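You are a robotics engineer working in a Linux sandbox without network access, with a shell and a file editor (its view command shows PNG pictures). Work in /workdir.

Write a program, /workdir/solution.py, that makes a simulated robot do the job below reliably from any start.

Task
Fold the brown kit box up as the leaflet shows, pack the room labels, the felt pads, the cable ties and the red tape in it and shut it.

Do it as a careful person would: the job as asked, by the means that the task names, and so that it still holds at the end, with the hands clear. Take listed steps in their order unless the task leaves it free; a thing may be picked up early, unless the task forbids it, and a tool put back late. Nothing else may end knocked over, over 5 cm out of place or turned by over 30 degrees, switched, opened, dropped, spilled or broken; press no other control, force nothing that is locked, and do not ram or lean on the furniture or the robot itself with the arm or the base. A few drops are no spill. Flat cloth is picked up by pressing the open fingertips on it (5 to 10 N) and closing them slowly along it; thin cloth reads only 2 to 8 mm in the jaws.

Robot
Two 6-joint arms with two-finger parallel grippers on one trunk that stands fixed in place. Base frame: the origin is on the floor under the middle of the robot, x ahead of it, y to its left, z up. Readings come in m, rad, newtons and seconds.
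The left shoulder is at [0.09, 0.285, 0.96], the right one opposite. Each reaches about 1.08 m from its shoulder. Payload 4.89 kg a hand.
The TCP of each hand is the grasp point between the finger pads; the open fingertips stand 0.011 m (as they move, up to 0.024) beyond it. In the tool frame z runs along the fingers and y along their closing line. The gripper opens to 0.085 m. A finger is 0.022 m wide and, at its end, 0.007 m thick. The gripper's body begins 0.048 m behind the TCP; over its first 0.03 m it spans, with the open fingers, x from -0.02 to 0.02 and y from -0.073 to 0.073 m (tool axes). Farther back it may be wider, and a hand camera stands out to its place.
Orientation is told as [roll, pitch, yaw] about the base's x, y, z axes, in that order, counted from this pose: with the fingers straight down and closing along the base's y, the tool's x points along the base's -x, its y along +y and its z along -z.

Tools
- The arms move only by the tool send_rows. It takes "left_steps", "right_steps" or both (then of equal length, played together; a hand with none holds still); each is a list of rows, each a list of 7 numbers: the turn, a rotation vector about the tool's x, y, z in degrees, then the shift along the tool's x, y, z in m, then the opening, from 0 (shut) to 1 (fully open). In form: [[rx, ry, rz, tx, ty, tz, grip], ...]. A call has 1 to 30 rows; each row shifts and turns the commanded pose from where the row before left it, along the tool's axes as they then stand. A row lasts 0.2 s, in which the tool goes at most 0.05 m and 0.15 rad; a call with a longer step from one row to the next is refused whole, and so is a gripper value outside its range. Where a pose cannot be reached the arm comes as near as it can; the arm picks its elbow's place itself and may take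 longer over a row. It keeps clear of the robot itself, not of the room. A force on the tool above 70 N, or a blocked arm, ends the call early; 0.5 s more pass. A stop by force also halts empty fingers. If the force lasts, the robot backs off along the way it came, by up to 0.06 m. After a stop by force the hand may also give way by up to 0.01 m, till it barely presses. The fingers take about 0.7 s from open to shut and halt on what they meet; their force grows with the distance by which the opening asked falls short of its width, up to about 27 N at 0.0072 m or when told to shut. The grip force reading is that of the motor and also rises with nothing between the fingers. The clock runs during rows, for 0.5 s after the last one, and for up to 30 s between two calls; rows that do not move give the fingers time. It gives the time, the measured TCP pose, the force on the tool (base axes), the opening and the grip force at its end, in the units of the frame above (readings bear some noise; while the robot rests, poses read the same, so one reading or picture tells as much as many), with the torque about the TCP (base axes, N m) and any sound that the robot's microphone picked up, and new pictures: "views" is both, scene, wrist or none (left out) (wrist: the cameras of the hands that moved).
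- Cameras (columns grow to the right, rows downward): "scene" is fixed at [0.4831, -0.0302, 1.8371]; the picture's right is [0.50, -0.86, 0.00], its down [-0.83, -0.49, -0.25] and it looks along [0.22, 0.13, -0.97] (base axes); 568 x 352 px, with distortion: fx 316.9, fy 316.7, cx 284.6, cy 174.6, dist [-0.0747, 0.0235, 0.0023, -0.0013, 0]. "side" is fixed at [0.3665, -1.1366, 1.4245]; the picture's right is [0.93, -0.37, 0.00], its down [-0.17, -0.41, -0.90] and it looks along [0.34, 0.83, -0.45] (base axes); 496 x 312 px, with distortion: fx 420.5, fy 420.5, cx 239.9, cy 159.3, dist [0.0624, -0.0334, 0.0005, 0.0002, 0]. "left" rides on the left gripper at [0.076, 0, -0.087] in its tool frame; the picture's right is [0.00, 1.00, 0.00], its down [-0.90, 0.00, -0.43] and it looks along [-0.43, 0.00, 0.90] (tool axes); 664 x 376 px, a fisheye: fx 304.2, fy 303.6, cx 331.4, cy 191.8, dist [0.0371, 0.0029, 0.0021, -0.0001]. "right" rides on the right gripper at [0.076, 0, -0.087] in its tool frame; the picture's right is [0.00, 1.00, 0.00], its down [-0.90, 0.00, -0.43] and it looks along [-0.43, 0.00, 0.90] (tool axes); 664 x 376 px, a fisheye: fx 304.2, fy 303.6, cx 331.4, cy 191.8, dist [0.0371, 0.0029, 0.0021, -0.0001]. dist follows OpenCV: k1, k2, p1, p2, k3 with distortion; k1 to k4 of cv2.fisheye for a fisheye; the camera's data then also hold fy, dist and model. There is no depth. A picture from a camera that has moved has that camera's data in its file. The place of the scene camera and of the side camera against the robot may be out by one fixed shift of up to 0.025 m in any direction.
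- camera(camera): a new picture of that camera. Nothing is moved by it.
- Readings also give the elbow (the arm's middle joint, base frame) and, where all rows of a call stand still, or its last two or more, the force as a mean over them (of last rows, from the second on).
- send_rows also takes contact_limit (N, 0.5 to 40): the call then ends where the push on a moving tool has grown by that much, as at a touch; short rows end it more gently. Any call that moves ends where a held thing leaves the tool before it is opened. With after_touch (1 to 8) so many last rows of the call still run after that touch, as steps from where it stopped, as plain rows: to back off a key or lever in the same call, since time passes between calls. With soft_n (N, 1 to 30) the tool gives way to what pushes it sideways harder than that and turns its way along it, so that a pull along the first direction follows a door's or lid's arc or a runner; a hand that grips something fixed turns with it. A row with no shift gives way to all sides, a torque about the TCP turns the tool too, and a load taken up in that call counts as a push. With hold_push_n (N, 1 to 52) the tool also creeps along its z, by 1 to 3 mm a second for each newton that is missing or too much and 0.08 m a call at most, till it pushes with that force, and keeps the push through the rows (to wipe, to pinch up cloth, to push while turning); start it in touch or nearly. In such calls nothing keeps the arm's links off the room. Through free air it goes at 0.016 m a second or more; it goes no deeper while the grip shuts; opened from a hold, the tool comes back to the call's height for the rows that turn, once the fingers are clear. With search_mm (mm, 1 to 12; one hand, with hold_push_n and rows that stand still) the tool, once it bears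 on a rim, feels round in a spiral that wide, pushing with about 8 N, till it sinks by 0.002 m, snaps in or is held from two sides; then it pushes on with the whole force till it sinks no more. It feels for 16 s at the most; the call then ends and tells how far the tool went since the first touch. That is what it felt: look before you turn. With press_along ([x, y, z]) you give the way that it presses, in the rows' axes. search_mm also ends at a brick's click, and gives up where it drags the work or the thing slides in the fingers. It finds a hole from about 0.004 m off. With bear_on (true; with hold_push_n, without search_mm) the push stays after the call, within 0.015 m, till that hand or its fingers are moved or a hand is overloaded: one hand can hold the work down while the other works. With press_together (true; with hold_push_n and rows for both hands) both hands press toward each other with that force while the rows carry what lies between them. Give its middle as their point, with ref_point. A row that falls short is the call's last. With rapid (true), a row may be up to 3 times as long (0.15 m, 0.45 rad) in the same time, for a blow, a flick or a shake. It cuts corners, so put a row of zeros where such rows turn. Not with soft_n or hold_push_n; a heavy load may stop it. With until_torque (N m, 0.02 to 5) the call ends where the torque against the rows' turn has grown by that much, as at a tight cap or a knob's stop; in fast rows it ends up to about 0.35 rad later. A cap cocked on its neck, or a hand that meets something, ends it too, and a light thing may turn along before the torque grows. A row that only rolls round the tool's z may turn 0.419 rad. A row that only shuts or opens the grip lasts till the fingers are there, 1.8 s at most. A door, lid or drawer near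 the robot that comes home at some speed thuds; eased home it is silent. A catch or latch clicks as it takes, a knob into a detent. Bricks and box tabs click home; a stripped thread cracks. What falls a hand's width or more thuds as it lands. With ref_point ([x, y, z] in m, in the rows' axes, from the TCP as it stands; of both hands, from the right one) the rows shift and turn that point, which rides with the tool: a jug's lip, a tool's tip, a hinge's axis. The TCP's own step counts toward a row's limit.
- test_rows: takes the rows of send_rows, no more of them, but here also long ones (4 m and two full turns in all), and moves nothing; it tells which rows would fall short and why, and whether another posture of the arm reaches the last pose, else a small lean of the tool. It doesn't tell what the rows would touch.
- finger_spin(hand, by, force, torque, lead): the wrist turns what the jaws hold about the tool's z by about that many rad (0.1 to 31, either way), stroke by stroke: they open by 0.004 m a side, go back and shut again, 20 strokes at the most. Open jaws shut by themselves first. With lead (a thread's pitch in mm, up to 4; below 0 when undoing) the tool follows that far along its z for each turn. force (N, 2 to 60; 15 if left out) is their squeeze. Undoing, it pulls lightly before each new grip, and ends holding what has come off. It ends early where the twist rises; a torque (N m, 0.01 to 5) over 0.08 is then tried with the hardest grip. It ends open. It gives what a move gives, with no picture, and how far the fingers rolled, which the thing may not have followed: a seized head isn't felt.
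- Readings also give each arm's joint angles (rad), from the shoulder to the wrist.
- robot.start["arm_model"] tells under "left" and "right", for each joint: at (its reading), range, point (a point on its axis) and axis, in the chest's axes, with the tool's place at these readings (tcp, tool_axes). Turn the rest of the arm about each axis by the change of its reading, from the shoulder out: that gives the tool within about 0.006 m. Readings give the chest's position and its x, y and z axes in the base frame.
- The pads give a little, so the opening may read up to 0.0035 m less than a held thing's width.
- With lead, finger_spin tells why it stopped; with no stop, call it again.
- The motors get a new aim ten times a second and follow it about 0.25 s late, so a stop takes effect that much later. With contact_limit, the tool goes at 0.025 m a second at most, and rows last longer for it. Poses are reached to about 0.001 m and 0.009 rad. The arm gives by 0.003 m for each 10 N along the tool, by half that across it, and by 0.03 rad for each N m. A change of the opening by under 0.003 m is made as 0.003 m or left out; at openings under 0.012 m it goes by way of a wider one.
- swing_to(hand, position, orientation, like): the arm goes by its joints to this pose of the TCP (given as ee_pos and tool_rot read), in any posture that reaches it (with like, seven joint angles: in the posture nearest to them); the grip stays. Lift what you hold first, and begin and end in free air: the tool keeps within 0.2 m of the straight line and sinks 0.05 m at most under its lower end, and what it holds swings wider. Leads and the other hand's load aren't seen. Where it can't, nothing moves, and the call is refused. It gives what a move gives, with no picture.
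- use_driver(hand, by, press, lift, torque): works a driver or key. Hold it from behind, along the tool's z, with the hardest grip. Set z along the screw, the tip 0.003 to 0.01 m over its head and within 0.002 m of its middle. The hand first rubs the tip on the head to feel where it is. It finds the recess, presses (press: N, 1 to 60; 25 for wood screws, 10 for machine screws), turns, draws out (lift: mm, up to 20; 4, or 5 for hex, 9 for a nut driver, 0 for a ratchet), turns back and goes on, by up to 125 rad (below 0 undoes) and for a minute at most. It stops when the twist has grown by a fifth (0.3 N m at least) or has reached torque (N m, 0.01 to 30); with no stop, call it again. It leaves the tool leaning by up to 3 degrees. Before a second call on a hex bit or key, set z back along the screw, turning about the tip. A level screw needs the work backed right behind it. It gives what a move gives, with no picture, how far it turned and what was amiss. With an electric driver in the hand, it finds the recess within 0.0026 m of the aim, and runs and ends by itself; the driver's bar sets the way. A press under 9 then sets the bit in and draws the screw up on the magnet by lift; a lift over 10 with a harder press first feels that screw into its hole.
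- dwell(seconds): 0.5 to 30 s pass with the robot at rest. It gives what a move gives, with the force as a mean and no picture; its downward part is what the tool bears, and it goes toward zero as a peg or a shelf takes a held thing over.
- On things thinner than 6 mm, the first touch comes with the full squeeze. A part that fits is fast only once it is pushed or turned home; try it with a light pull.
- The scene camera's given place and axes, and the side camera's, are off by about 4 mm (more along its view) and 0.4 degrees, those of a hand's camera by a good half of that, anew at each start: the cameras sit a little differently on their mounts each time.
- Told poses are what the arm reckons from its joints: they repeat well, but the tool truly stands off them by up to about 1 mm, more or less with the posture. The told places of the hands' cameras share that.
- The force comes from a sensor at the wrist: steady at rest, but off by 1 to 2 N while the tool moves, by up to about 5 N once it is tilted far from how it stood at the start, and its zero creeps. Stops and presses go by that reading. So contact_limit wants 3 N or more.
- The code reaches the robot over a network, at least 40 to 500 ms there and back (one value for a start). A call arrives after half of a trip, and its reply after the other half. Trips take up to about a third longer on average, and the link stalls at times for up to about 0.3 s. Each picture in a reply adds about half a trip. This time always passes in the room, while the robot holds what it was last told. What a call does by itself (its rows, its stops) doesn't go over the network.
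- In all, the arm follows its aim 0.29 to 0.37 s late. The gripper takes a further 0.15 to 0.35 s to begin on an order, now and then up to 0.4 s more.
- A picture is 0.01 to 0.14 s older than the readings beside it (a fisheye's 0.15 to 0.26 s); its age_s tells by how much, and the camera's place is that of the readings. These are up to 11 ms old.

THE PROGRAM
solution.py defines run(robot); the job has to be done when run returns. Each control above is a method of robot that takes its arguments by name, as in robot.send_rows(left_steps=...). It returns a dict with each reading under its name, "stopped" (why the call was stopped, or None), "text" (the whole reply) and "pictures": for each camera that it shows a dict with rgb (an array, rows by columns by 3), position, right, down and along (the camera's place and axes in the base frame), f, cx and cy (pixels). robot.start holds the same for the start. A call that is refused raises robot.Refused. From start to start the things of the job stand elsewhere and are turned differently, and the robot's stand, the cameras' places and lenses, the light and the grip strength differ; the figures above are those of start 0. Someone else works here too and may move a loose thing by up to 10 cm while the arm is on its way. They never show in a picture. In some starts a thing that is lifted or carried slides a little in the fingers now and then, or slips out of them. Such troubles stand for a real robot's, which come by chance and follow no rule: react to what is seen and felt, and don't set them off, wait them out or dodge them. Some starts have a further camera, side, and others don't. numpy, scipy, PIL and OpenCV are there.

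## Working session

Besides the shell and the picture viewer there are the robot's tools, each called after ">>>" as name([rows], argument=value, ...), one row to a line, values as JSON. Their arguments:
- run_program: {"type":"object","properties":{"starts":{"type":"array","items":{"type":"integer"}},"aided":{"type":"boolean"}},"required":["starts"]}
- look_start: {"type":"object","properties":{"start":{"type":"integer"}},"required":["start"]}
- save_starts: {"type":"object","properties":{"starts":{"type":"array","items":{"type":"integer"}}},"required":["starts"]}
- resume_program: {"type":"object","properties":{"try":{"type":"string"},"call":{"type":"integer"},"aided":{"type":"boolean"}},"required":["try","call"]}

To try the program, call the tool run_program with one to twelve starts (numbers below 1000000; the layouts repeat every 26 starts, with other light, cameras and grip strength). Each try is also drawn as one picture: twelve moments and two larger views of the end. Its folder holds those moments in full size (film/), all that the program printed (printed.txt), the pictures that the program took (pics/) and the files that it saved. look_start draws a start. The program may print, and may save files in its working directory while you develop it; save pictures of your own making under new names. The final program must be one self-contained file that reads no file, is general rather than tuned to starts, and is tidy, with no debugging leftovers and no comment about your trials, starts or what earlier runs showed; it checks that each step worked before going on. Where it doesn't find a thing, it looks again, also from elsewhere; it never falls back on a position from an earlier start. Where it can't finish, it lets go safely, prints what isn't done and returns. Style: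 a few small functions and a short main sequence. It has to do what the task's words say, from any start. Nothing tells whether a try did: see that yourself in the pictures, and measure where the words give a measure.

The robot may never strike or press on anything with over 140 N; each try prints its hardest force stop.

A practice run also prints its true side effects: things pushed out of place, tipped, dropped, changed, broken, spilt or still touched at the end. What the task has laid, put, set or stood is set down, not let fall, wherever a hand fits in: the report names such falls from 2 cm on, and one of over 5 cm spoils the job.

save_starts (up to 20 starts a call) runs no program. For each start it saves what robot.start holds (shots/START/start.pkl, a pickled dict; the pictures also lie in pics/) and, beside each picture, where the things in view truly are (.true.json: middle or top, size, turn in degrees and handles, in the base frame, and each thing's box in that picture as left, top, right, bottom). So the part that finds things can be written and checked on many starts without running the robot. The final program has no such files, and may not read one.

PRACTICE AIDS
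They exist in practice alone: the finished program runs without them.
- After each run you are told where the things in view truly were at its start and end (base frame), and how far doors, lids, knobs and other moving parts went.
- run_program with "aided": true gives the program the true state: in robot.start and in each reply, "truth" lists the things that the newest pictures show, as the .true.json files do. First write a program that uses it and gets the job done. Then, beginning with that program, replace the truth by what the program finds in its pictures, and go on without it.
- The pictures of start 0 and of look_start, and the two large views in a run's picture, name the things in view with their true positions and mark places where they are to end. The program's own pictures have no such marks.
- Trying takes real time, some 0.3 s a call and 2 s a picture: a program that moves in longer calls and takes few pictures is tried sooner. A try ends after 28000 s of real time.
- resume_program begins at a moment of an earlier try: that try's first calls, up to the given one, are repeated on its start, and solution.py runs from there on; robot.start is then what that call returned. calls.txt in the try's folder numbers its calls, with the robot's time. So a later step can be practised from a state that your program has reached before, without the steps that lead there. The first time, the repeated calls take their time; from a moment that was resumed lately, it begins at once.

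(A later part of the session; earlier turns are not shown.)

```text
truly, at the start (base frame, m): brown kit box middle [0.788, -0.033, 0.741], turned 164.0 degrees; room labels middle [0.777, 0.51, 0.753], turned -10.0 degrees; brown kit box inside top [0.787, -0.034, 0.743], turned 164.0 degrees; felt pads middle [0.815, 0.432, 0.754], turned -18.0 degrees; cable ties middle [0.746, 0.317, 0.753], turned -11.0 degrees; red tape middle [0.738, 0.388, 0.753], turned -13.0 degrees; brown kit box right back ear middle [0.637, -0.106, 0.741], turned to 0.0 degrees (shut 90.0, open 0.0); brown kit box right side middle [0.669, 0.002, 0.741], turned to -0.0 degrees (shut 90.0, open 0.0); brown kit box right lid wing middle [0.615, -0.218, 0.741], turned to 0.0 degrees (shut 90.0, open 0.0); brown kit box back wall middle [0.756, -0.142, 0.741], turned to -0.0 degrees (shut 90.0, open 0.0); brown kit box lid middle [0.725, -0.247, 0.741], turned to -0.0 degrees (shut 90.0, open 0.0); brown kit box right front ear middle [0.701, 0.11, 0.741], turned to -0.0 degrees (shut 90.0, open 0.0); goods tray middle [0.779, 0.412, 0.746], turned -13.0 degrees; brown kit box lid flap middle [0.696, -0.347, 0.741], turned to 0.0 degrees (shut 90.0, open 0.0); brown kit box front wall middle [0.82, 0.077, 0.741], turned to -0.0 degrees (shut 90.0, open 0.0); brown kit box left back ear middle [0.875, -0.176, 0.741], turned to 0.0 degrees (shut 90.0, open 0.0)
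truly, at the end (base frame, m): brown kit box middle [0.735, -0.036, 0.741], turned -180.0 degrees; room labels middle [0.695, -0.067, 0.752], turned 2.0 degrees; brown kit box inside top [0.735, -0.037, 0.743], turned -180.0 degrees; felt pads middle [0.773, -0.063, 0.753], turned 1.0 degrees; cable ties middle [0.693, -0.009, 0.752], turned 1.0 degrees; red tape middle [0.771, 0.0, 0.752], turned -164.0 degrees; brown kit box right lid wing middle [0.644, -0.04, 0.775], turned to 91.1 degrees (shut 90.0, open 0.0); brown kit box wall top middle [0.734, 0.048, 0.797], turned to 89.1 degrees (shut 90.0, open 0.0); brown kit box right side middle [0.638, -0.036, 0.769], turned to 89.3 degrees (shut 90.0, open 0.0); brown kit box lid middle [0.735, -0.043, 0.796], turned to 92.4 degrees (shut 90.0, open 0.0); brown kit box right front ear middle [0.667, 0.047, 0.769], turned to 89.6 degrees (shut 90.0, open 0.0); brown kit box lid flap middle [0.734, 0.04, 0.773], turned to 86.1 degrees (shut 90.0, open 0.0); brown kit box inner wall middle [0.734, 0.045, 0.77], turned to 91.4 degrees (shut 90.0, open 0.0); brown kit box front wall middle [0.734, 0.051, 0.769], turned to 89.5 degrees (shut 90.0, open 0.0); brown kit box right back ear middle [0.668, -0.12, 0.769], turned to 89.5 degrees (shut 90.0, open 0.0); brown kit box back wall middle [0.736, -0.123, 0.769], turned to 87.7 degrees (shut 90.0, open 0.0)
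truly, parts that move: brown kit box right back ear turns from 90 (shut) to 0 (open) degrees: 0 at the start, -27.9 to 147.4 on the way, 89.5 at the end; brown kit box right side turns from 90 (shut) to 0 (open) degrees: -0 at the start, -0 to 146.7 on the way, 89.3 at the end; brown kit box right lid wing turns from 90 (shut) to 0 (open) degrees: 0 at the start, 0 to 153.7 on the way, 91.1 at the end; brown kit box back wall turns from 90 (shut) to 0 (open) degrees: -0 at the start, -0.6 to 90.4 on the way, 87.7 at the end; brown kit box lid turns from 90 (shut) to 0 (open) degrees: -0 at the start, -1.5 to 92.5 on the way, 92.4 at the end; brown kit box right front ear turns from 90 (shut) to 0 (open) degrees: -0 at the start, -27.9 to 147 on the way, 89.6 at the end; brown kit box lid flap turns from 90 (shut) to 0 (open) degrees: 0 at the start, -0.8 to 110.8 on the way, 86.1 at the end; brown kit box front wall turns from 90 (shut) to 0 (open) degrees: -0 at the start, -0.1 to 90.7 on the way, 89.5 at the end
The box is folded, packed and shut.

start 4028: the program ran to its end; ended at 982 s after 354 calls; force stops 0; side effects: none; picture: runs/066_start4028/film.png
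truly, at the start (base frame, m): brown kit box middle [0.464, -0.622, 0.741], turned 123.0 degrees; room labels middle [0.81, -0.403, 0.753], turned -127.0 degrees; brown kit box inside top [0.463, -0.623, 0.743], turned 123.0 degrees; felt pads middle [0.724, -0.402, 0.754], turned -135.0 degrees; cable ties middle [0.652, -0.289, 0.753], turned -128.0 degrees; red tape middle [0.719, -0.313, 0.753], turned -130.0 degrees; brown kit box back wall middle [0.368, -0.685, 0.741], turned to -0.0 degrees (shut 90.0, open 0.0); brown kit box right side middle [0.396, -0.518, 0.741], turned to 0.0 degrees (shut 90.0, open 0.0); brown kit box right back ear middle [0.302, -0.58, 0.741], turned to 0.0 degrees (shut 90.0, open 0.0); brown kit box left side middle [0.532, -0.726, 0.741], turned to 0.0 degrees (shut 90.0, open 0.0); brown kit box left back ear middle [0.438, -0.788, 0.741], turned to 0.0 degrees (shut 90.0, open 0.0); brown kit box front wall middle [0.56, -0.56, 0.741], turned to -0.0 degrees (shut 90.0, open 0.0); brown kit box lid middle [0.277, -0.745, 0.741], turned to -0.0 degrees (shut 90.0, open 0.0); brown kit box right front ear middle [0.49, -0.457, 0.741], turned to -0.0 degrees (shut 90.0, open 0.0); brown kit box right lid wing middle [0.212, -0.652, 0.741], turned to 0.0 degrees (shut 90.0, open 0.0); brown kit box wall top middle [0.585, -0.543, 0.741], turned to -0.0 degrees (shut 90.0, open 0.0)
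truly, at the end (base frame, m): brown kit box middle [0.534, -0.474, 0.741], turned 136.0 degrees; room labels middle [0.486, -0.468, 0.752], turned 136.0 degrees; brown kit box inside top [0.533, -0.476, 0.743], turned 136.0 degrees; felt pads middle [0.543, -0.52, 0.753], turned 136.0 degrees; cable ties middle [0.527, -0.426, 0.752], turned 136.0 degrees; red tape middle [0.583, -0.473, 0.752], turned 95.0 degrees; brown kit box right lid wing middle [0.465, -0.413, 0.774], turned to 90.3 degrees (shut 90.0, open 0.0); brown kit box wall top middle [0.592, -0.414, 0.797], turned to 86.4 degrees (shut 90.0, open 0.0); brown kit box right side middle [0.464, -0.407, 0.769], turned to 89.4 degrees (shut 90.0, open 0.0); brown kit box lid middle [0.529, -0.479, 0.796], turned to 92.7 degrees (shut 90.0, open 0.0); brown kit box right front ear middle [0.543, -0.367, 0.769], turned to 89.6 degrees (shut 90.0, open 0.0); brown kit box lid flap middle [0.586, -0.42, 0.772], turned to 85.8 degrees (shut 90.0, open 0.0); brown kit box inner wall middle [0.589, -0.416, 0.77], turned to 94.0 degrees (shut 90.0, open 0.0); brown kit box front wall middle [0.594, -0.412, 0.769], turned to 89.6 degrees (shut 90.0, open 0.0); brown kit box right back ear middle [0.427, -0.488, 0.769], turned to 89.5 degrees (shut 90.0, open 0.0); brown kit box back wall middle [0.473, -0.538, 0.769], turned to 87.7 degrees (shut 90.0, open 0.0)
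truly, parts that move: brown kit box back wall turns from 90 (shut) to 0 (open) degrees: -0 at the start, -0.5 to 90.5 on the way, 87.7 at the end; brown kit box right side turns from 90 (shut) to 0 (open) degrees: 0 at the start, 0 to 147.4 on the way, 89.4 at the end; brown kit box right back ear turns from 90 (shut) to 0 (open) degrees: 0 at the start, -30.2 to 146.9 on the way, 89.5 at the end; brown kit box left side turns from 90 (shut) to 0 (open) degrees: 0 at the start, 0 to 146.7 on the way, 89.7 at the end; brown kit box left back ear turns from 90 (shut) to 0 (open) degrees: 0 at the start, -27.9 to 147.3 on the way, 89.5 at the end; brown kit box front wall turns from 90 (shut) to 0 (open) degrees: -0 at the start, -0.1 to 90.5 on the way, 89.6 at the end; brown kit box lid turns from 90 (shut) to 0 (open) degrees: -0 at the start, -1.1 to 92.7 on the way, 92.7 at the end; brown kit box right front ear turns from 90 (shut) to 0 (open) degrees: -0 at the start, -30.2 to 147.1 on the way, 89.6 at the end
The box is folded, packed and shut.

start 4033: the program ran to its end; ended at 1045 s after 365 calls; force stops 0; side effects: none; picture: runs/066_start4033/film.png
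truly, at the start (base frame, m): brown kit box middle [0.459, -0.62, 0.741], turned 159.0 degrees; room labels middle [0.696, -0.392, 0.753], turned 145.0 degrees; brown kit box inside top [0.459, -0.622, 0.743], turned 159.0 degrees; felt pads middle [0.694, -0.305, 0.754], turned 137.0 degrees; cable ties middle [0.804, -0.229, 0.753], turned 144.0 degrees; red tape middle [0.782, -0.297, 0.753], turned 142.0 degrees; brown kit box right front ear middle [0.384, -0.471, 0.741], turned to -0.0 degrees (shut 90.0, open 0.0); brown kit box right side middle [0.343, -0.576, 0.741], turned to 0.0 degrees (shut 90.0, open 0.0); brown kit box front wall middle [0.5, -0.513, 0.741], turned to -0.0 degrees (shut 90.0, open 0.0); brown kit box wall top middle [0.511, -0.485, 0.741], turned to -0.0 degrees (shut 90.0, open 0.0); brown kit box inner wall middle [0.522, -0.456, 0.741], turned to -0.0 degrees (shut 90.0, open 0.0); brown kit box right back ear middle [0.303, -0.681, 0.741], turned to 0.0 degrees (shut 90.0, open 0.0); brown kit box back wall middle [0.419, -0.727, 0.741], turned to -0.0 degrees (shut 90.0, open 0.0); brown kit box left front ear middle [0.615, -0.559, 0.741], turned to -0.0 degrees (shut 90.0, open 0.0); brown kit box left side middle [0.575, -0.664, 0.741], turned to 0.0 degrees (shut 90.0, open 0.0); goods tray middle [0.734, -0.301, 0.746], turned 142.0 degrees
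truly, at the end (base frame, m): brown kit box middle [0.527, -0.485, 0.741], turned 136.0 degrees; room labels middle [0.479, -0.477, 0.752], turned 136.0 degrees; brown kit box inside top [0.526, -0.486, 0.743], turned 136.0 degrees; felt pads middle [0.537, -0.53, 0.753], turned 136.0 degrees; cable ties middle [0.52, -0.436, 0.752], turned 135.0 degrees; red tape middle [0.576, -0.484, 0.752], turned 11.0 degrees; brown kit box right lid wing middle [0.458, -0.423, 0.774], turned to 89.6 degrees (shut 90.0, open 0.0); brown kit box right side middle [0.458, -0.417, 0.769], turned to 89.4 degrees (shut 90.0, open 0.0); brown kit box wall top middle [0.585, -0.425, 0.797], turned to 87.4 degrees (shut 90.0, open 0.0); brown kit box lid middle [0.522, -0.49, 0.796], turned to 92.8 degrees (shut 90.0, open 0.0); brown kit box right front ear middle [0.537, -0.378, 0.769], turned to 89.6 degrees (shut 90.0, open 0.0); brown kit box lid flap middle [0.58, -0.431, 0.772], turned to 85.8 degrees (shut 90.0, open 0.0); brown kit box inner wall middle [0.583, -0.428, 0.77], turned to 93.0 degrees (shut 90.0, open 0.0); brown kit box front wall middle [0.588, -0.423, 0.769], turned to 89.5 degrees (shut 90.0, open 0.0); brown kit box right back ear middle [0.42, -0.498, 0.769], turned to 89.5 degrees (shut 90.0, open 0.0); brown kit box back wall middle [0.466, -0.548, 0.769], turned to 87.7 degrees (shut 90.0, open 0.0)
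truly, parts that move: brown kit box right front ear turns from 90 (shut) to 0 (open) degrees: -0 at the start, -32.4 to 146.9 on the way, 89.6 at the end; brown kit box right side turns from 90 (shut) to 0 (open) degrees: 0 at the start, 0 to 147.9 on the way, 89.4 at the end; brown kit box front wall turns from 90 (shut) to 0 (open) degrees: -0 at the start, -0.1 to 90.5 on the way, 89.5 at the end; brown kit box wall top turns from 90 (shut) to 0 (open) degrees: -0 at the start, -1.4 to 89.7 on the way, 87.4 at the end; brown kit box inner wall turns from 90 (shut) to 0 (open) degrees: -0 at the start, -0 to 125.6 on the way, 93 at the end; brown kit box right back ear turns from 90 (shut) to 0 (open) degrees: 0 at the start, -32.3 to 147.6 on the way, 89.5 at the end; brown kit box back wall turns from 90 (shut) to 0 (open) degrees: -0 at the start, -0.3 to 90.5 on the way, 87.7 at the end; brown kit box left front ear turns from 90 (shut) to 0 (open) degrees: -0 at the start, -27.9 to 147 on the way, 89.6 at the end
pack room labels: the room labels is not between the fingers
The box is folded, packed and shut.

start 77777: the program ran to its end; ended at 814 s after 295 calls; force stops 0; side effects: none; picture: runs/066_start77777/film.png
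truly, at the start (base frame, m): brown kit box middle [0.822, -0.13, 0.741], turned 170.0 degrees; room labels middle [0.859, 0.338, 0.753], turned -84.0 degrees; brown kit box inside top [0.822, -0.131, 0.743], turned 170.0 degrees; felt pads middle [0.795, 0.279, 0.754], turned -92.0 degrees; cable ties middle [0.665, 0.313, 0.753], turned -85.0 degrees; red tape middle [0.731, 0.341, 0.753], turned -87.0 degrees; brown kit box right side middle [0.7, -0.108, 0.741], turned to 0.0 degrees (shut 90.0, open 0.0); brown kit box right back ear middle [0.68, -0.219, 0.741], turned to 0.0 degrees (shut 90.0, open 0.0); brown kit box right front ear middle [0.719, 0.003, 0.741], turned to -0.0 degrees (shut 90.0, open 0.0); brown kit box right lid wing middle [0.671, -0.334, 0.741], turned to 0.0 degrees (shut 90.0, open 0.0); brown kit box back wall middle [0.802, -0.242, 0.741], turned to -0.0 degrees (shut 90.0, open 0.0); brown kit box lid middle [0.784, -0.35, 0.741], turned to 0.0 degrees (shut 90.0, open 0.0); brown kit box front wall middle [0.842, -0.017, 0.741], turned to -0.0 degrees (shut 90.0, open 0.0); goods tray middle [0.765, 0.308, 0.746], turned -87.0 degrees; brown kit box wall top middle [0.847, 0.013, 0.741], turned to -0.0 degrees (shut 90.0, open 0.0); brown kit box inner wall middle [0.852, 0.043, 0.741], turned to 0.0 degrees (shut 90.0, open 0.0)
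truly, at the end (base frame, m): brown kit box middle [0.714, -0.039, 0.741], turned 179.0 degrees; room labels middle [0.675, -0.067, 0.752], turned -1.0 degrees; brown kit box inside top [0.714, -0.04, 0.743], turned 179.0 degrees; felt pads middle [0.754, -0.066, 0.753], turned -1.0 degrees; cable ties middle [0.676, -0.009, 0.752], turned -1.0 degrees; red tape middle [0.751, -0.004, 0.752], turned 158.0 degrees; brown kit box right lid wing middle [0.622, -0.041, 0.775], turned to 90.5 degrees (shut 90.0, open 0.0); brown kit box wall top middle [0.715, 0.045, 0.797], turned to 90.0 degrees (shut 90.0, open 0.0); brown kit box lid middle [0.714, -0.046, 0.796], turned to 92.5 degrees (shut 90.0, open 0.0); brown kit box right side middle [0.617, -0.037, 0.769], turned to 89.3 degrees (shut 90.0, open 0.0); brown kit box right front ear middle [0.647, 0.046, 0.769], turned to 89.6 degrees (shut 90.0, open 0.0); brown kit box lid flap middle [0.715, 0.037, 0.773], turned to 86.1 degrees (shut 90.0, open 0.0); brown kit box inner wall middle [0.715, 0.042, 0.769], turned to 90.5 degrees (shut 90.0, open 0.0); brown kit box front wall middle [0.715, 0.048, 0.769], turned to 89.5 degrees (shut 90.0, open 0.0); brown kit box right back ear middle [0.645, -0.121, 0.769], turned to 89.5 degrees (shut 90.0, open 0.0); brown kit box back wall middle [0.712, -0.126, 0.769], turned to 87.7 degrees (shut 90.0, open 0.0)
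truly, parts that move: brown kit box right side turns from 90 (shut) to 0 (open) degrees: 0 at the start, 0 to 147.1 on the way, 89.3 at the end; brown kit box right back ear turns from 90 (shut) to 0 (open) degrees: 0 at the start, -28.5 to 146.2 on the way, 89.5 at the end; brown kit box right front ear turns from 90 (shut) to 0 (open) degrees: -0 at the start, -28.5 to 146.4 on the way, 89.6 at the end; brown kit box right lid wing turns from 90 (shut) to 0 (open) degrees: 0 at the start, 0 to 152.9 on the way, 90.5 at the end; brown kit box back wall turns from 90 (shut) to 0 (open) degrees: -0 at the start, -0.3 to 90.4 on the way, 87.7 at the end; brown kit box lid turns from 90 (shut) to 0 (open) degrees: 0 at the start, -0.9 to 92.5 on the way, 92.5 at the end; brown kit box front wall turns from 90 (shut) to 0 (open) degrees: -0 at the start, -0.1 to 90.7 on the way, 89.5 at the end; brown kit box wall top turns from 90 (shut) to 0 (open) degrees: -0 at the start, -0 to 91.2 on the way, 90 at the end
The box is folded, packed and shut.

start 123456: the program ran to its end; ended at 983 s after 324 calls; force stops 0; side effects: none; picture: runs/066_start123456/film.png
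truly, at the start (base frame, m): brown kit box middle [0.805, -0.023, 0.741], turned 165.0 degrees; room labels middle [0.895, 0.31, 0.753], turned -87.0 degrees; brown kit box inside top [0.804, -0.025, 0.743], turned 165.0 degrees; felt pads middle [0.828, 0.255, 0.754], turned -95.0 degrees; cable ties middle [0.7, 0.295, 0.753], turned -88.0 degrees; red tape middle [0.767, 0.32, 0.753], turned -90.0 degrees; brown kit box right back ear middle [0.655, -0.099, 0.741], turned to 0.0 degrees (shut 90.0, open 0.0); brown kit box right lid wing middle [0.635, -0.212, 0.741], turned to 0.0 degrees (shut 90.0, open 0.0); brown kit box right side middle [0.685, 0.01, 0.741], turned to 0.0 degrees (shut 90.0, open 0.0); brown kit box back wall middle [0.774, -0.133, 0.741], turned to -0.0 degrees (shut 90.0, open 0.0); brown kit box lid middle [0.746, -0.239, 0.741], turned to 0.0 degrees (shut 90.0, open 0.0); brown kit box right front ear middle [0.715, 0.118, 0.741], turned to -0.0 degrees (shut 90.0, open 0.0); brown kit box lid flap middle [0.718, -0.339, 0.741], turned to 0.0 degrees (shut 90.0, open 0.0)
truly, at the end (base frame, m): brown kit box middle [0.715, -0.038, 0.741], turned 179.0 degrees; room labels middle [0.678, -0.068, 0.752], turned 3.0 degrees; brown kit box inside top [0.715, -0.04, 0.743], turned 179.0 degrees; felt pads middle [0.755, -0.066, 0.753], turned 0.0 degrees; cable ties middle [0.675, -0.01, 0.752], turned 0.0 degrees; red tape middle [0.751, -0.004, 0.752], turned 153.0 degrees; brown kit box right lid wing middle [0.624, -0.04, 0.775], turned to 91.1 degrees (shut 90.0, open 0.0); brown kit box wall top middle [0.717, 0.046, 0.797], turned to 89.6 degrees (shut 90.0, open 0.0); brown kit box right side middle [0.618, -0.036, 0.769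], turned to 89.3 degrees (shut 90.0, open 0.0); brown kit box lid middle [0.715, -0.045, 0.796], turned to 92.5 degrees (shut 90.0, open 0.0); brown kit box right front ear middle [0.649, 0.047, 0.769], turned to 89.6 degrees (shut 90.0, open 0.0); brown kit box lid flap middle [0.716, 0.038, 0.773], turned to 86.1 degrees (shut 90.0, open 0.0); brown kit box inner wall middle [0.717, 0.042, 0.769], turned to 90.8 degrees (shut 90.0, open 0.0); brown kit box front wall middle [0.717, 0.049, 0.769], turned to 89.5 degrees (shut 90.0, open 0.0); brown kit box right back ear middle [0.646, -0.12, 0.769], turned to 89.5 degrees (shut 90.0, open 0.0); brown kit box back wall middle [0.714, -0.126, 0.769], turned to 87.7 degrees (shut 90.0, open 0.0)
truly, parts that move: brown kit box right back ear turns from 90 (shut) to 0 (open) degrees: 0 at the start, -27.9 to 146.5 on the way, 89.5 at the end; brown kit box right lid wing turns from 90 (shut) to 0 (open) degrees: 0 at the start, 0 to 153.5 on the way, 91.1 at the end; brown kit box right side turns from 90 (shut) to 0 (open) degrees: 0 at the start, 0 to 146.8 on the way, 89.3 at the end; brown kit box back wall turns from 90 (shut) to 0 (open) degrees: -0 at the start, -0 to 90.4 on the way, 87.7 at the end; brown kit box lid turns from 90 (shut) to 0 (open) degrees: 0 at the start, -1.1 to 92.5 on the way, 92.5 at the end; brown kit box right front ear turns from 90 (shut) to 0 (open) degrees: -0 at the start, -27.9 to 146.9 on the way, 89.6 at the end; brown kit box lid flap turns from 90 (shut) to 0 (open) degrees: 0 at the start, -1.4 to 106.8 on the way, 86.1 at the end; brown kit box left lid wing turns from 90 (shut) to 0 (open) degrees: 0 at the start, 0 to 151.5 on the way, 90 at the end
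The box is folded, packed and shut.

start 999983: the program ran to its end; ended at 986 s after 300 calls; force stops 0; side effects: none; picture: runs/066_start999983/film.png
truly, at the start (base frame, m): brown kit box middle [0.811, -0.09, 0.741], turned 172.0 degrees; room labels middle [0.895, 0.31, 0.753], turned -87.0 degrees; brown kit box inside top [0.811, -0.092, 0.743], turned 172.0 degrees; felt pads middle [0.828, 0.255, 0.754], turned -95.0 degrees; cable ties middle [0.7, 0.295, 0.753], turned -88.0 degrees; red tape middle [0.767, 0.32, 0.753], turned -90.0 degrees; brown kit box right back ear middle [0.673, -0.185, 0.741], turned to 0.0 degrees (shut 90.0, open 0.0); brown kit box right lid wing middle [0.668, -0.3, 0.741], turned to 0.0 degrees (shut 90.0, open 0.0); brown kit box right side middle [0.688, -0.073, 0.741], turned to 0.0 degrees (shut 90.0, open 0.0); brown kit box back wall middle [0.796, -0.204, 0.741], turned to -0.0 degrees (shut 90.0, open 0.0); brown kit box right front ear middle [0.704, 0.038, 0.741], turned to -0.0 degrees (shut 90.0, open 0.0); brown kit box lid middle [0.781, -0.312, 0.741], turned to 0.0 degrees (shut 90.0, open 0.0); goods tray middle [0.8, 0.285, 0.746], turned -90.0 degrees; brown kit box lid flap middle [0.766, -0.415, 0.741], turned to 0.0 degrees (shut 90.0, open 0.0)
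truly, at the end (base frame, m): brown kit box middle [0.716, -0.042, 0.741], turned 179.0 degrees; room labels middle [0.676, -0.071, 0.752], turned 0.0 degrees; brown kit box inside top [0.716, -0.043, 0.743], turned 179.0 degrees; felt pads middle [0.755, -0.07, 0.753], turned -1.0 degrees; cable ties middle [0.679, -0.013, 0.752], turned 0.0 degrees; red tape middle [0.751, -0.013, 0.752], turned 128.0 degrees; brown kit box right lid wing middle [0.624, -0.044, 0.775], turned to 90.4 degrees (shut 90.0, open 0.0); brown kit box wall top middle [0.717, 0.042, 0.797], turned to 89.0 degrees (shut 90.0, open 0.0); brown kit box right side middle [0.619, -0.04, 0.769], turned to 89.3 degrees (shut 90.0, open 0.0); brown kit box lid middle [0.716, -0.049, 0.796], turned to 92.5 degrees (shut 90.0, open 0.0); brown kit box right front ear middle [0.65, 0.043, 0.769], turned to 89.6 degrees (shut 90.0, open 0.0); brown kit box lid flap middle [0.717, 0.034, 0.773], turned to 86.1 degrees (shut 90.0, open 0.0); brown kit box inner wall middle [0.717, 0.039, 0.77], turned to 91.5 degrees (shut 90.0, open 0.0); brown kit box front wall middle [0.717, 0.045, 0.769], turned to 89.5 degrees (shut 90.0, open 0.0); brown kit box right back ear middle [0.647, -0.124, 0.769], turned to 89.5 degrees (shut 90.0, open 0.0); brown kit box back wall middle [0.715, -0.129, 0.769], turned to 87.7 degrees (shut 90.0, open 0.0)
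truly, parts that move: brown kit box right back ear turns from 90 (shut) to 0 (open) degrees: 0 at the start, -27.9 to 147.3 on the way, 89.5 at the end; brown kit box right lid wing turns from 90 (shut) to 0 (open) degrees: 0 at the start, 0 to 152.5 on the way, 90.4 at the end; brown kit box right side turns from 90 (shut) to 0 (open) degrees: 0 at the start, 0 to 146.8 on the way, 89.3 at the end; brown kit box back wall turns from 90 (shut) to 0 (open) degrees: -0 at the start, -0.5 to 90.5 on the way, 87.7 at the end; brown kit box right front ear turns from 90 (shut) to 0 (open) degrees: -0 at the start, -27.9 to 147.4 on the way, 89.6 at the end; brown kit box lid turns from 90 (shut) to 0 (open) degrees: 0 at the start, -0.9 to 92.5 on the way, 92.5 at the end; brown kit box lid flap turns from 90 (shut) to 0 (open) degrees: 0 at the start, -1.2 to 106 on the way, 86.1 at the end; brown kit box left lid wing turns from 90 (shut) to 0 (open) degrees: 0 at the start, 0 to 152.6 on the way, 90.5 at the end
The box is folded, packed and shut.
```

```bash
cd /workdir && cmp solution.py dev/clean_065.py && echo same && cat src/[a-z]_*.py | cmp - solution.py && echo built && wc -l solution.py && ls runs | tail -15 && ls runs/066_start322 && cat runs/066_start322/printed.txt && ls runs/066_start322/pics | head -100
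```

```text
same
built
1338 solution.py
065_start319
065_start320
065_start321
066_start123456
066_start322
066_start323
066_start324
066_start325
066_start4010
066_start4011
066_start4020
066_start4028
066_start4033
066_start77777
066_start999983
calls.txt
film
film.png
pics
printed.txt
solution.py
The box is folded, packed and shut.
000_left.json
000_left.png
000_right.json
000_right.png
000_scene.json
000_scene.png
000_side.json
000_side.png
001_scene.json
001_scene.png
005_scene.json
005_scene.png
008_right.json
008_right.png
011_right.json
011_right.png
014_right.json
014_right.png
023_left.json
023_left.png
026_left.json
026_left.png
029_left.json
029_left.png
031_right.json
031_right.png
043_right.json
043_right.png
054_right.json
054_right.png
066_right.json
066_right.png
076_right.json
076_right.png
086_right.json
086_right.png
099_right.json
099_right.png
111_right.json
111_right.png
115_left.json
115_left.png
124_left.json
124_left.png
136_left.json
136_left.png
148_left.json
148_left.png
159_left.json
159_left.png
192_left.json
192_left.png
195_right.json
195_right.png
204_right.json
204_right.png
223_right.json
223_right.png
231_right.json
231_right.png
239_right.json
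239_right.png
245_right.json
245_right.png
248_right.json
248_right.png
262_left.json
262_left.png
264_left.json
264_left.png
272_left.json
272_left.png
274_left.json
274_left.png
277_left.json
277_left.png
285_left.json
285_left.png
287_left.json
287_left.png
296_left.json
296_left.png
298_left.json
298_left.png
306_left.json
306_left.png
309_left.json
309_left.png
345_left.json
345_left.png
```

```bash
cd /workdir && sed -n 1,420p solution.py
```

```text
"""Folds the brown kit box as its leaflet shows, packs the four goods and shuts it.

Lengths are in mm, angles in degrees. The box frame has its origin under the middle
of the base, x toward the right side, y toward the lid and z up.
"""
import re
from collections import namedtuple

import cv2
import numpy as np
from scipy.optimize import least_squares, minimize
from scipy.spatial.transform import Rotation

X, Y, Z = np.eye(3)
HANDS = ("left", "right")
TABLE_HEIGHT = 740.0  # a first guess: the pictures and a touch correct it
CARD = 3.0
OVER_LID = 300  # the height at which a hand passes over the open lid
SIGN = {"right": 1, "left": -1, "back": 1, "front": -1}
GOODS = {  # size, hue, range of hue, least chroma
    "felt pads": ((55, 45, 20), 217, 11, 0.1),
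    "red tape": ((54, 54, 19), 2, 10, 0.25),
    "room labels": ((70, 45, 18), 45, 9, 0.4),
    "cable ties": ((80, 30, 18), 135, 30, 0.06),
}
STATIONS = {  # the hand that works there, and the y over which it looks at the box
    "first": ("right", 145), "back": ("right", 145), "front": ("left", -155), "wall": ("left", -155),
    "raise": ("right", 215), "lid": ("right", 310), "open": ("right", 310),
}

# How the work is shared out, by how the robot stands to the table:
#   parks     the bearing of each hand's resting place from its shoulder
#   handle    the side that is folded first and by which the box is moved
#   packer    the hand that reaches the goods
#   sideways  the box's farthest place along the table's edge, and its least gap to the goods
#   slant     how far the left hand leans to reach the lid
#   holds     for each station, where the other hand presses and how it leans; with a
#             distance, the box lies that far from the left shoulder and points away from it
Stance = namedtuple("Stance", "parks handle packer sideways slant holds")
Hold = namedtuple("Hold", "spot lean distance", defaults=[None] * 3)
SQUARE = Stance({"left": -3, "right": 3}, "right", "left", (-40, 290), 0, {
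    "first": Hold((0, -55), (0, 0.42)), "back": Hold((0, -55), (0, 0.42)),
    "front": Hold((0, 45), (0, -0.42)), "wall": Hold((0, 45), (0, -0.42)),
    "raise": Hold((0, 15), (0, 0.3)), "lid": Hold((0, 175), (0, 0.55)), "open": Hold(),
})
ASKEW = Stance({"left": -55, "right": -85}, "left", "right", (35, 190), 22, {
    "first": Hold((50, -55), (-0.55, 0.7)), "back": Hold((0, -25), (0, 0.6), 955),
    "front": Hold((0, 55), (0, -0.5), 955), "wall": Hold((0, 55), (0, -0.5), 905),
    "raise": Hold((0, 55), (0, 0.3), 888), "lid": Hold((0, 160), (0, 0.95), 888), "open": Hold(),
})


class Trouble(Exception):
    """A step did not go as it should."""


def require(condition, otherwise):
    if not condition:
        raise Trouble(otherwise)


# ---------------------------------------------------------------- geometry

def rot(axis, degrees):
    x, y, z = np.asarray(axis, float) / np.linalg.norm(axis)
    k, a = np.array([[0, -z, y], [z, 0, -x], [-y, x, 0]]), np.radians(degrees)
    return np.eye(3) + np.sin(a) * k + (1 - np.cos(a)) * k @ k


def heading(degrees):
    return rot(Z, degrees) @ X


def bearing(vector):
    return np.degrees(np.arctan2(vector[1], vector[0]))


def wrap(degrees, period=360):
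    return (degrees + period / 2) % period - period / 2


def tool(along, camera_side):
    """Tool axes with the fingers along one direction and the camera toward another."""
    z = np.asarray(along, float) / np.linalg.norm(along)
    x = camera_side - z * (camera_side @ z)
    x = x / np.linalg.norm(x)
    return np.column_stack([x, np.cross(z, x), z])


DOWN = tool(-Z, X)


def panel(parent, hinge, outward, outline):
    faces = [(x, y, z) for z in (0, CARD) for x, y in outline]
    return parent, np.array([*hinge, CARD / 2]), np.asarray(outward, float), np.array(faces)


def strip(y0, half0, y1, half1):
    return [(-half0, y0), (half0, y0), (half1, y1), (-half1, y1)]


def blank():
    """Each panel's parent, hinge, outward direction and corners on the flat blank."""
    panels = {
        "base": panel(None, (0, 0), X, strip(-86.5, 96.5, 86.5, 96.5)),
        "front wall": panel("base", (0, -86.5), -Y, strip(-86.5, 98, -141.5, 98)),
        "wall top": panel("front wall", (0, -141.5), -Y, strip(-141.5, 94, -148.3, 94)),
        "inner wall": panel("wall top", (0, -148.3), -Y, strip(-148.3, 94, -201, 90)),
        "back wall": panel("base", (0, 86.5), Y, strip(86.5, 98, 141.5, 98)),
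        "lid": panel("back wall", (0, 141.5), Y, strip(141.5, 92, 304.5, 92)),
        "flap": panel("lid", (0, 304.5), Y, strip(304.5, 86.5, 349, 75.5)),
    }
    ear = [(99, 83.2), (149.3, 83.2), (149.3, 124), (139, 142.5), (99, 142.5)]
    wing = [(92, 145.5), (104, 151), (119.5, 165), (130, 181), (138.5, 203), (138.5, 278.5), (92, 297)]
    tab = [(36, -201), (68, -201), (66, -204), (38, -204)]
    for side in ("right", "left"):
        sx = SIGN[side]
        wall = [(sx * x, y) for x, y in [(96.5, -83.2), (151, -83.2), (151, 83.2), (96.5, 83.2)]]
        panels[f"{side} side"] = panel("base", (sx * 96.5, 0), sx * X, wall)
        panels[f"{side} wing"] = panel("lid", (sx * 92, 0), sx * X, [(sx * x, y) for x, y in wing])
        panels[f"{side} tab"] = panel("inner wall", (0, -201), -Y, [(sx * x, y) for x, y in tab])
        for end in ("front", "back"):
            sy = SIGN[end]
            outline = [(sx * x, sy * y) for x, y in ear]
            panels[f"{side} {end} ear"] = panel(f"{side} side", (0, sy * 83.2), sy * Y, outline)
    return panels


PANELS = blank()


def box_frame(state):
    return rot(Z, state["yaw"]), np.array([state["x"], state["y"], state["z"]])


def box_solids(state):
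    """The corners of every panel in the base frame, for the box's place and fold angles."""
    frames, solids = {None: box_frame(state)}, []
    for name, (parent, hinge, outward, corners) in PANELS.items():
        axes, origin = frames[parent]
        if state.get(name):
            fold = rot((outward[1], -outward[0], 0), state[name])
            axes, origin = axes @ fold, origin + axes @ (hinge - fold @ hinge)
        frames[name] = axes, origin
        solids.append(corners @ axes.T + origin)
    return solids


# ---------------------------------------------------------------- seeing

def project(picture, points):
    """Pixels and depths of base-frame points in a picture."""
    rays = points - 1000 * np.asarray(picture["position"])
    x, y, z = (rays @ np.asarray(picture[axis]) for axis in ("right", "down", "along"))
    k = picture.get("dist", np.zeros(5))
    if picture.get("model") == "fisheye":
        radius = np.hypot(x, y) + 1e-9
        angle = np.arctan2(radius, z)
        scale = angle * np.polyval([*k[3::-1], 1], angle ** 2) / radius
        u, v = x * scale, y * scale
    else:
        x, y = x / np.maximum(z, 1), y / np.maximum(z, 1)
        r2 = np.minimum(x * x + y * y, 2)
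        scale = np.polyval([k[4], k[1], k[0], 1], r2)
        u = x * scale + 2 * k[2] * x * y + k[3] * (r2 + 2 * x * x)
        v = y * scale + 2 * k[3] * x * y + k[2] * (r2 + 2 * y * y)
    pixels = [picture["f"] * u + picture["cx"], picture.get("fy", picture["f"]) * v + picture["cy"]]
    return np.stack(pixels, -1), z


def sample(image, spots):
    return cv2.remap(np.asarray(image, np.float32), np.asarray(spots, np.float32), None, cv2.INTER_LINEAR)


def enlarge(image):
    return cv2.resize(image.astype(np.float32), None, fx=4, fy=4)


def depth(edge, points):
    """How far points lie inside the table's front edge (its inward bearing and its distance)."""
    return points[..., :2] @ heading(edge[0])[:2] - edge[1]


class View:
    """A picture redrawn as a map of the table's plane, one pixel to the millimetre."""

    def __init__(self, camera, picture, centre, half, blobs=(), edge=None, tint=None):
        self.camera, self.height = camera, centre[2]
        self.eye = 1000 * np.asarray(picture["position"])
        self.axes = np.column_stack([picture[axis] for axis in ("right", "down", "along")])
        self.corner = np.asarray(centre[:2]) - half
        grid = np.stack(np.meshgrid(*[np.arange(1.5, 2 * half, 4)] * 2), -1) + self.corner
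        pixels = enlarge(project(picture, np.dstack([grid, np.full(grid.shape[:2], self.height)]))[0])
        rgb = np.asarray(picture["rgb"], np.float32)
        clear = np.pad(np.ones(np.array(rgb.shape[:2]) - 4, np.uint8), 2)
        for point, radius in blobs:
            pixel, distance = project(picture, point)
            if distance > 20:
                size = picture["f"] * radius / np.linalg.norm(point - self.eye)
                cv2.circle(clear, tuple(int(p) for p in pixel), int(size), 0, -1)
        self.seen = sample(clear, pixels) > 0.5
        self.rgb = cv2.GaussianBlur(sample(rgb, pixels), (0, 0), 1) + 3
        self.tint = self.balance(tint)
        self.sort_colours(enlarge(depth(edge, grid)) > 8 if edge else False)

    def balance(self, tint):
        """Takes the light's colour out, so that the grey table reads 1. Returns the table's tint."""
        colours = self.rgb[self.seen]
        require(len(colours), "the camera's view is blocked")
        colours = colours[colours[:, 1] >= 0.45 * np.percentile(colours[:, 1], 90)]
        warmth = np.log(colours[:, 0] / colours[:, 2])
        if tint is not None and (greyish := abs(warmth - tint) < 0.2).sum() > 500:
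            colours, warmth = colours[greyish], warmth[greyish]
        low, high = np.percentile(warmth, [10, 45])
        grey = np.median(colours[(warmth >= low) & (warmth <= high)], axis=0)
        self.rgb /= grey
        return np.log(grey[0] / grey[2])

    def sort_colours(self, on_table):
        """Tells the card from the grey table and from the redder, darker floor."""
        red, green, blue = self.rgb.transpose(2, 0, 1)
        self.hue = cv2.cvtColor(cv2.GaussianBlur(self.rgb, (0, 0), 1), cv2.COLOR_RGB2HSV)[..., 0].copy()
        self.brown, warmth = red - blue, np.log(red / blue)
        brownish = self.seen & (warmth > 0.3) & (red > 0.2)
        self.card = brownish & (self.hue > np.where(on_table, 20, 27)) & (self.hue < 41)
        self.table = self.seen & (abs(warmth) < 0.25) & (green > 0.4)
        self.ground = self.table | brownish & ~self.card & (self.hue < 26)
        self.evidence = (self.card & (on_table | (green > 0.45))).astype(np.float32) - self.ground

    def spots(self, points, state):
        """Where base-frame points show on the map, given how the camera sits on its mount."""
        mount = np.array([state.get((self.camera, i), 0.0) for i in range(6)])
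        rays = points - self.eye - self.axes @ mount[:3]
        rays = rays + np.cross(self.axes @ np.radians(mount[3:]), rays)
        return self.eye[:2] + rays[..., :2] * (self.height - self.eye[2]) / rays[..., 2:] - self.corner

    def cover(self, solids, state):
        """The part of the map that convex solids cover."""
        mask = np.zeros(self.seen.shape, np.uint8)
        for solid in solids:
            hull = cv2.convexHull(np.round(8 * self.spots(solid, state)).astype(np.int32))
            cv2.fillConvexPoly(mask, hull, 1, shift=3)
        return mask


def outline_matches(view, state, reach):
    """Points on the box's expected outline, each with the card's edge found across it."""
    solids, first, rows = box_solids(state), 0, []
    spots = view.spots(np.vstack(solids), state)
    for solid in solids:
        hull = first + cv2.convexHull(spots[first:first + len(solid)].astype(np.float32), returnPoints=False)[:, 0]
        first += len(solid)
        for i, j in zip(hull, np.roll(hull, -1)):
            length = np.linalg.norm(spots[j] - spots[i])
            rows += [(i, j, d / length) for d in np.arange(4, length - 3, 5)]
    i, j, t = (np.array(column) for column in zip(*rows))
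    point = spots[i] + (spots[j] - spots[i]) * t[:, None]
    normal = (spots[j] - spots[i]) @ [[0, -1], [1, 0]]
    normal /= np.linalg.norm(normal, axis=1)[:, None]
    steps = np.arange(-reach - 4, reach + 5)
    across = point[:, None] + normal[:, None] * steps[:, None]
    covered = sample(view.cover(solids, state), across)[:, reach + 6:reach + 12].max(1) > 0.5
    brown, card, ground = (sample(layer, across) for layer in (view.brown, view.card, view.ground))
    drop = (brown[:, 3:-5] - brown[:, 5:-3]) * (card[:, :-8] > 0.5) * (ground[:, 8:] > 0.5)
    weight = np.maximum(drop - 0.5 * drop.max(1, keepdims=True), 0)
    weight *= abs(steps[4:-4] - steps[4:-4][drop.argmax(1), None]) <= 3
    keep = ~covered & (drop.max(1) > 0.03)
    found = (weight @ steps[4:-4])[keep] / weight.sum(1)[keep] + (point * normal).sum(1)[keep]
    return i[keep], j[keep], t[keep, None], normal[keep], found


def fit_box(views, state, freedom, reaches=(14, 8, 4, 4)):
    """Fits the values named in freedom (with their spreads) to the card's outline in the views."""
    keys, spread = list(freedom), np.array(list(freedom.values()), float)
    prior = np.array([state.get(key, 0.0) for key in keys])

    def trial(change):
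        return {**state, **dict(zip(keys, prior + change * spread))}

    def misses(change, matches):
        now = trial(change)
        corners, parts = np.vstack(box_solids(now)), []
        for view, (i, j, t, normal, found) in zip(views, matches):
            spots = view.spots(corners, now)
            parts.append(((spots[i] + (spots[j] - spots[i]) * t) * normal).sum(1) - found)
        return np.concatenate(parts)

    def costs(change, matches, slack):
        return np.concatenate([change, slack * np.arctan(misses(change, matches) / slack)])

    change = np.zeros(len(keys))
    for reach in reaches:
        matches = [outline_matches(view, trial(change), reach) for view in views]
        change = least_squares(costs, change, max_nfev=8, args=(matches, reach / 2)).x
    return trial(change), int((abs(misses(change, matches)) < 1.5).sum())


def search_box(view, state, yaws):
    """The box's place on a map, roughly: its shape is tried everywhere at each yaw."""
    def shrink(image):
        return cv2.resize(image.astype(np.float32), None, fx=0.25, fy=0.25, interpolation=cv2.INTER_AREA)

    evidence, best = np.pad(shrink(view.evidence), 60), (-np.inf, state)
    for yaw in yaws:
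        turned = {**state, "yaw": yaw}
        inside = shrink(view.cover(box_solids(turned), turned))
        around = cv2.dilate(inside, np.ones((11, 11))) - inside
        shape = inside / inside.sum() - around / around.sum()
        left, top, width, height = cv2.boundingRect((shape != 0).astype(np.uint8))
        scores = cv2.matchTemplate(evidence, shape[top:top + height, left:left + width], cv2.TM_CCORR)
        _, score, _, (column, row) = cv2.minMaxLoc(scores)
        if score > best[0]:
            best = score, {**turned, "x": state["x"] + 4 * (column - 60 - left), "y": state["y"] + 4 * (row - 60 - top)}
    return best


def scan_fold(view, state, name):
    """The fold angle of one panel that explains the map best, to about ten degrees."""
    def score(angle):
        trial = {**state, name: angle}
        return (view.evidence * view.cover(box_solids(trial), trial)).sum() - 2 * abs(angle - state.get(name, 0))

    return max([state.get(name, 0), *range(0, 101, 10)], key=score)


def find_edge(views, state):
    """The table's front edge: the line before the box where the grey top begins."""
    centre, layers = np.array([state["x"], state["y"]]), []
    for view in views:
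        clear = cv2.dilate(view.cover(box_solids(state), state), np.ones((15, 15))) == 0
        layers.append((view, view.table & clear, view.seen & ~view.table & clear))
    inward, sideways = np.meshgrid(np.arange(-320, 0, 2.0), np.arange(-420, 421, 10.0))

    def contrast(angle):
        points = centre + np.dstack([inward, sideways, 0 * inward]) @ rot(Z, angle).T[:, :2]
        points, total = np.dstack([points, np.full(inward.shape, state["z"])]), 0
        for view, table, beyond in layers:
            spots = view.spots(points, state)
            total = total + (sample(table, spots)[:, 4:] * sample(beyond, spots)[:, :-4]).sum(0)
        total = np.convolve(total, np.ones(4), "same")
        return total.max(), angle, centre @ heading(angle)[:2] + inward[0, total.argmax()] + 3

    rough = max(contrast(bearing(centre) + turn) for turn in range(-50, 51, 2))
    return max(contrast(rough[1] + turn) for turn in np.arange(-2, 2.1, 0.5))[1:]


def good_solid(name, size, x, y, yaw, floor):
    """The corners of a good that lies on a floor; the tape is a ring."""
    if name == "red tape" and size[0] == size[1]:
        corners = [(*heading(a)[:2], z) for a in range(0, 360, 20) for z in (0, 2)]
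    else:
        corners = [(a, b, z) for a in (-1, 1) for b in (-1, 1) for z in (0, 2)]
    return np.array(corners) * size / 2 @ rot(Z, yaw).T + (x, y, floor)


def fit_good(view, state, name, size, hull):
    """How well a good of this size explains a coloured patch, and where it then lies."""
    def overlap(pose):
        solid = good_solid(name, size, *pose, state["z"] + CARD)
        shape = cv2.convexHull(view.spots(solid, state).astype(np.float32))
        shared = cv2.intersectConvexConvex(shape, hull)[0]
        return shared / (cv2.contourArea(shape) + cv2.contourArea(hull) - shared)

    middle, sides, angle = cv2.minAreaRect(hull)
    lift = (CARD + size[2] / 2) / (view.eye[2] - view.height)
    middle = (1 - lift) * (middle + view.corner) + lift * view.eye[:2]
    guess = np.array([*middle, angle + 90 * (sides[0] < sides[1])])
    simplex = np.vstack([guess, guess + np.diag([3, 3, 6])])
    best = minimize(lambda pose: -overlap(pose), guess, method="Nelder-Mead", options={"initial_simplex": simplex, "xatol": 0.1})
    return {"name": name, "fit": -best.fun, "place": np.array([*best.x[:2], 0]), "yaw": best.x[2], "size": size}


def colour_patches(view, hue, hue_range, least_chroma):
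    """Convex outlines of the patches of a colour, also of those that print or glare cuts apart."""
    chroma = np.ptp(view.rgb, axis=2)
    mask = view.seen & (abs(wrap(view.hue - hue)) < hue_range) & (chroma > np.maximum(least_chroma, 0.17 * view.rgb.max(2)))
    mask = cv2.morphologyEx(mask.astype(np.uint8), cv2.MORPH_OPEN, np.ones((3, 3)))
    points = np.argwhere(mask)[:, ::-1].astype(np.float32)
    for gap in (9, 31, 61):
        groups = cv2.connectedComponents(cv2.dilate(mask, np.ones((gap, gap))))[1][mask > 0]
        for group in np.unique(groups):
            hull = cv2.convexHull(points[groups == group])
            if 500 < cv2.contourArea(hull) < 9000:
                yield hull


def clearest(sights):
    return max(filter(None, sights), key=lambda good: good["fit"], default=None)


def find_good(job, view, name):
    """The patch on the table that is most like the good, lying on any of its faces."""
    (length, width, height), *colour = GOODS[name]
    found = []
    for hull in colour_patches(view, *colour):
        for size, doubt in (((length, width, height), 0), ((length, height, width), 0.1), ((width, height, length), 0.1)):
            good = fit_good(view, job.state, name, size, hull)
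            near = np.linalg.norm((good["place"] - job.point((0, 0, 0)))[:2]) < 660
            if good["fit"] - doubt > 0.55 and near and depth(job.edge, good["place"]) > 0:
                found.append({**good, "fit": good["fit"] - doubt})
    return clearest(found)


# ---------------------------------------------------------------- moving

def tip_length(opening):
    """How far the fingertips stand beyond the TCP."""
    return np.sqrt(57.15 ** 2 - (opening / 2 - 5.5) ** 2) - 32.8


def stay(rows, opening=None):
    return [(None, None, opening)] * rows


class Arm:
    """One arm. A waypoint is (TCP, tool axes, opening); None leaves a part as it is."""

    def __init__(self, job, name):
        self.job, self.name = job, name
        self.shoulder = 1000 * (np.array(job.reply["chest position"]) + job.reply["arm_model"][name]["point"][0])
```

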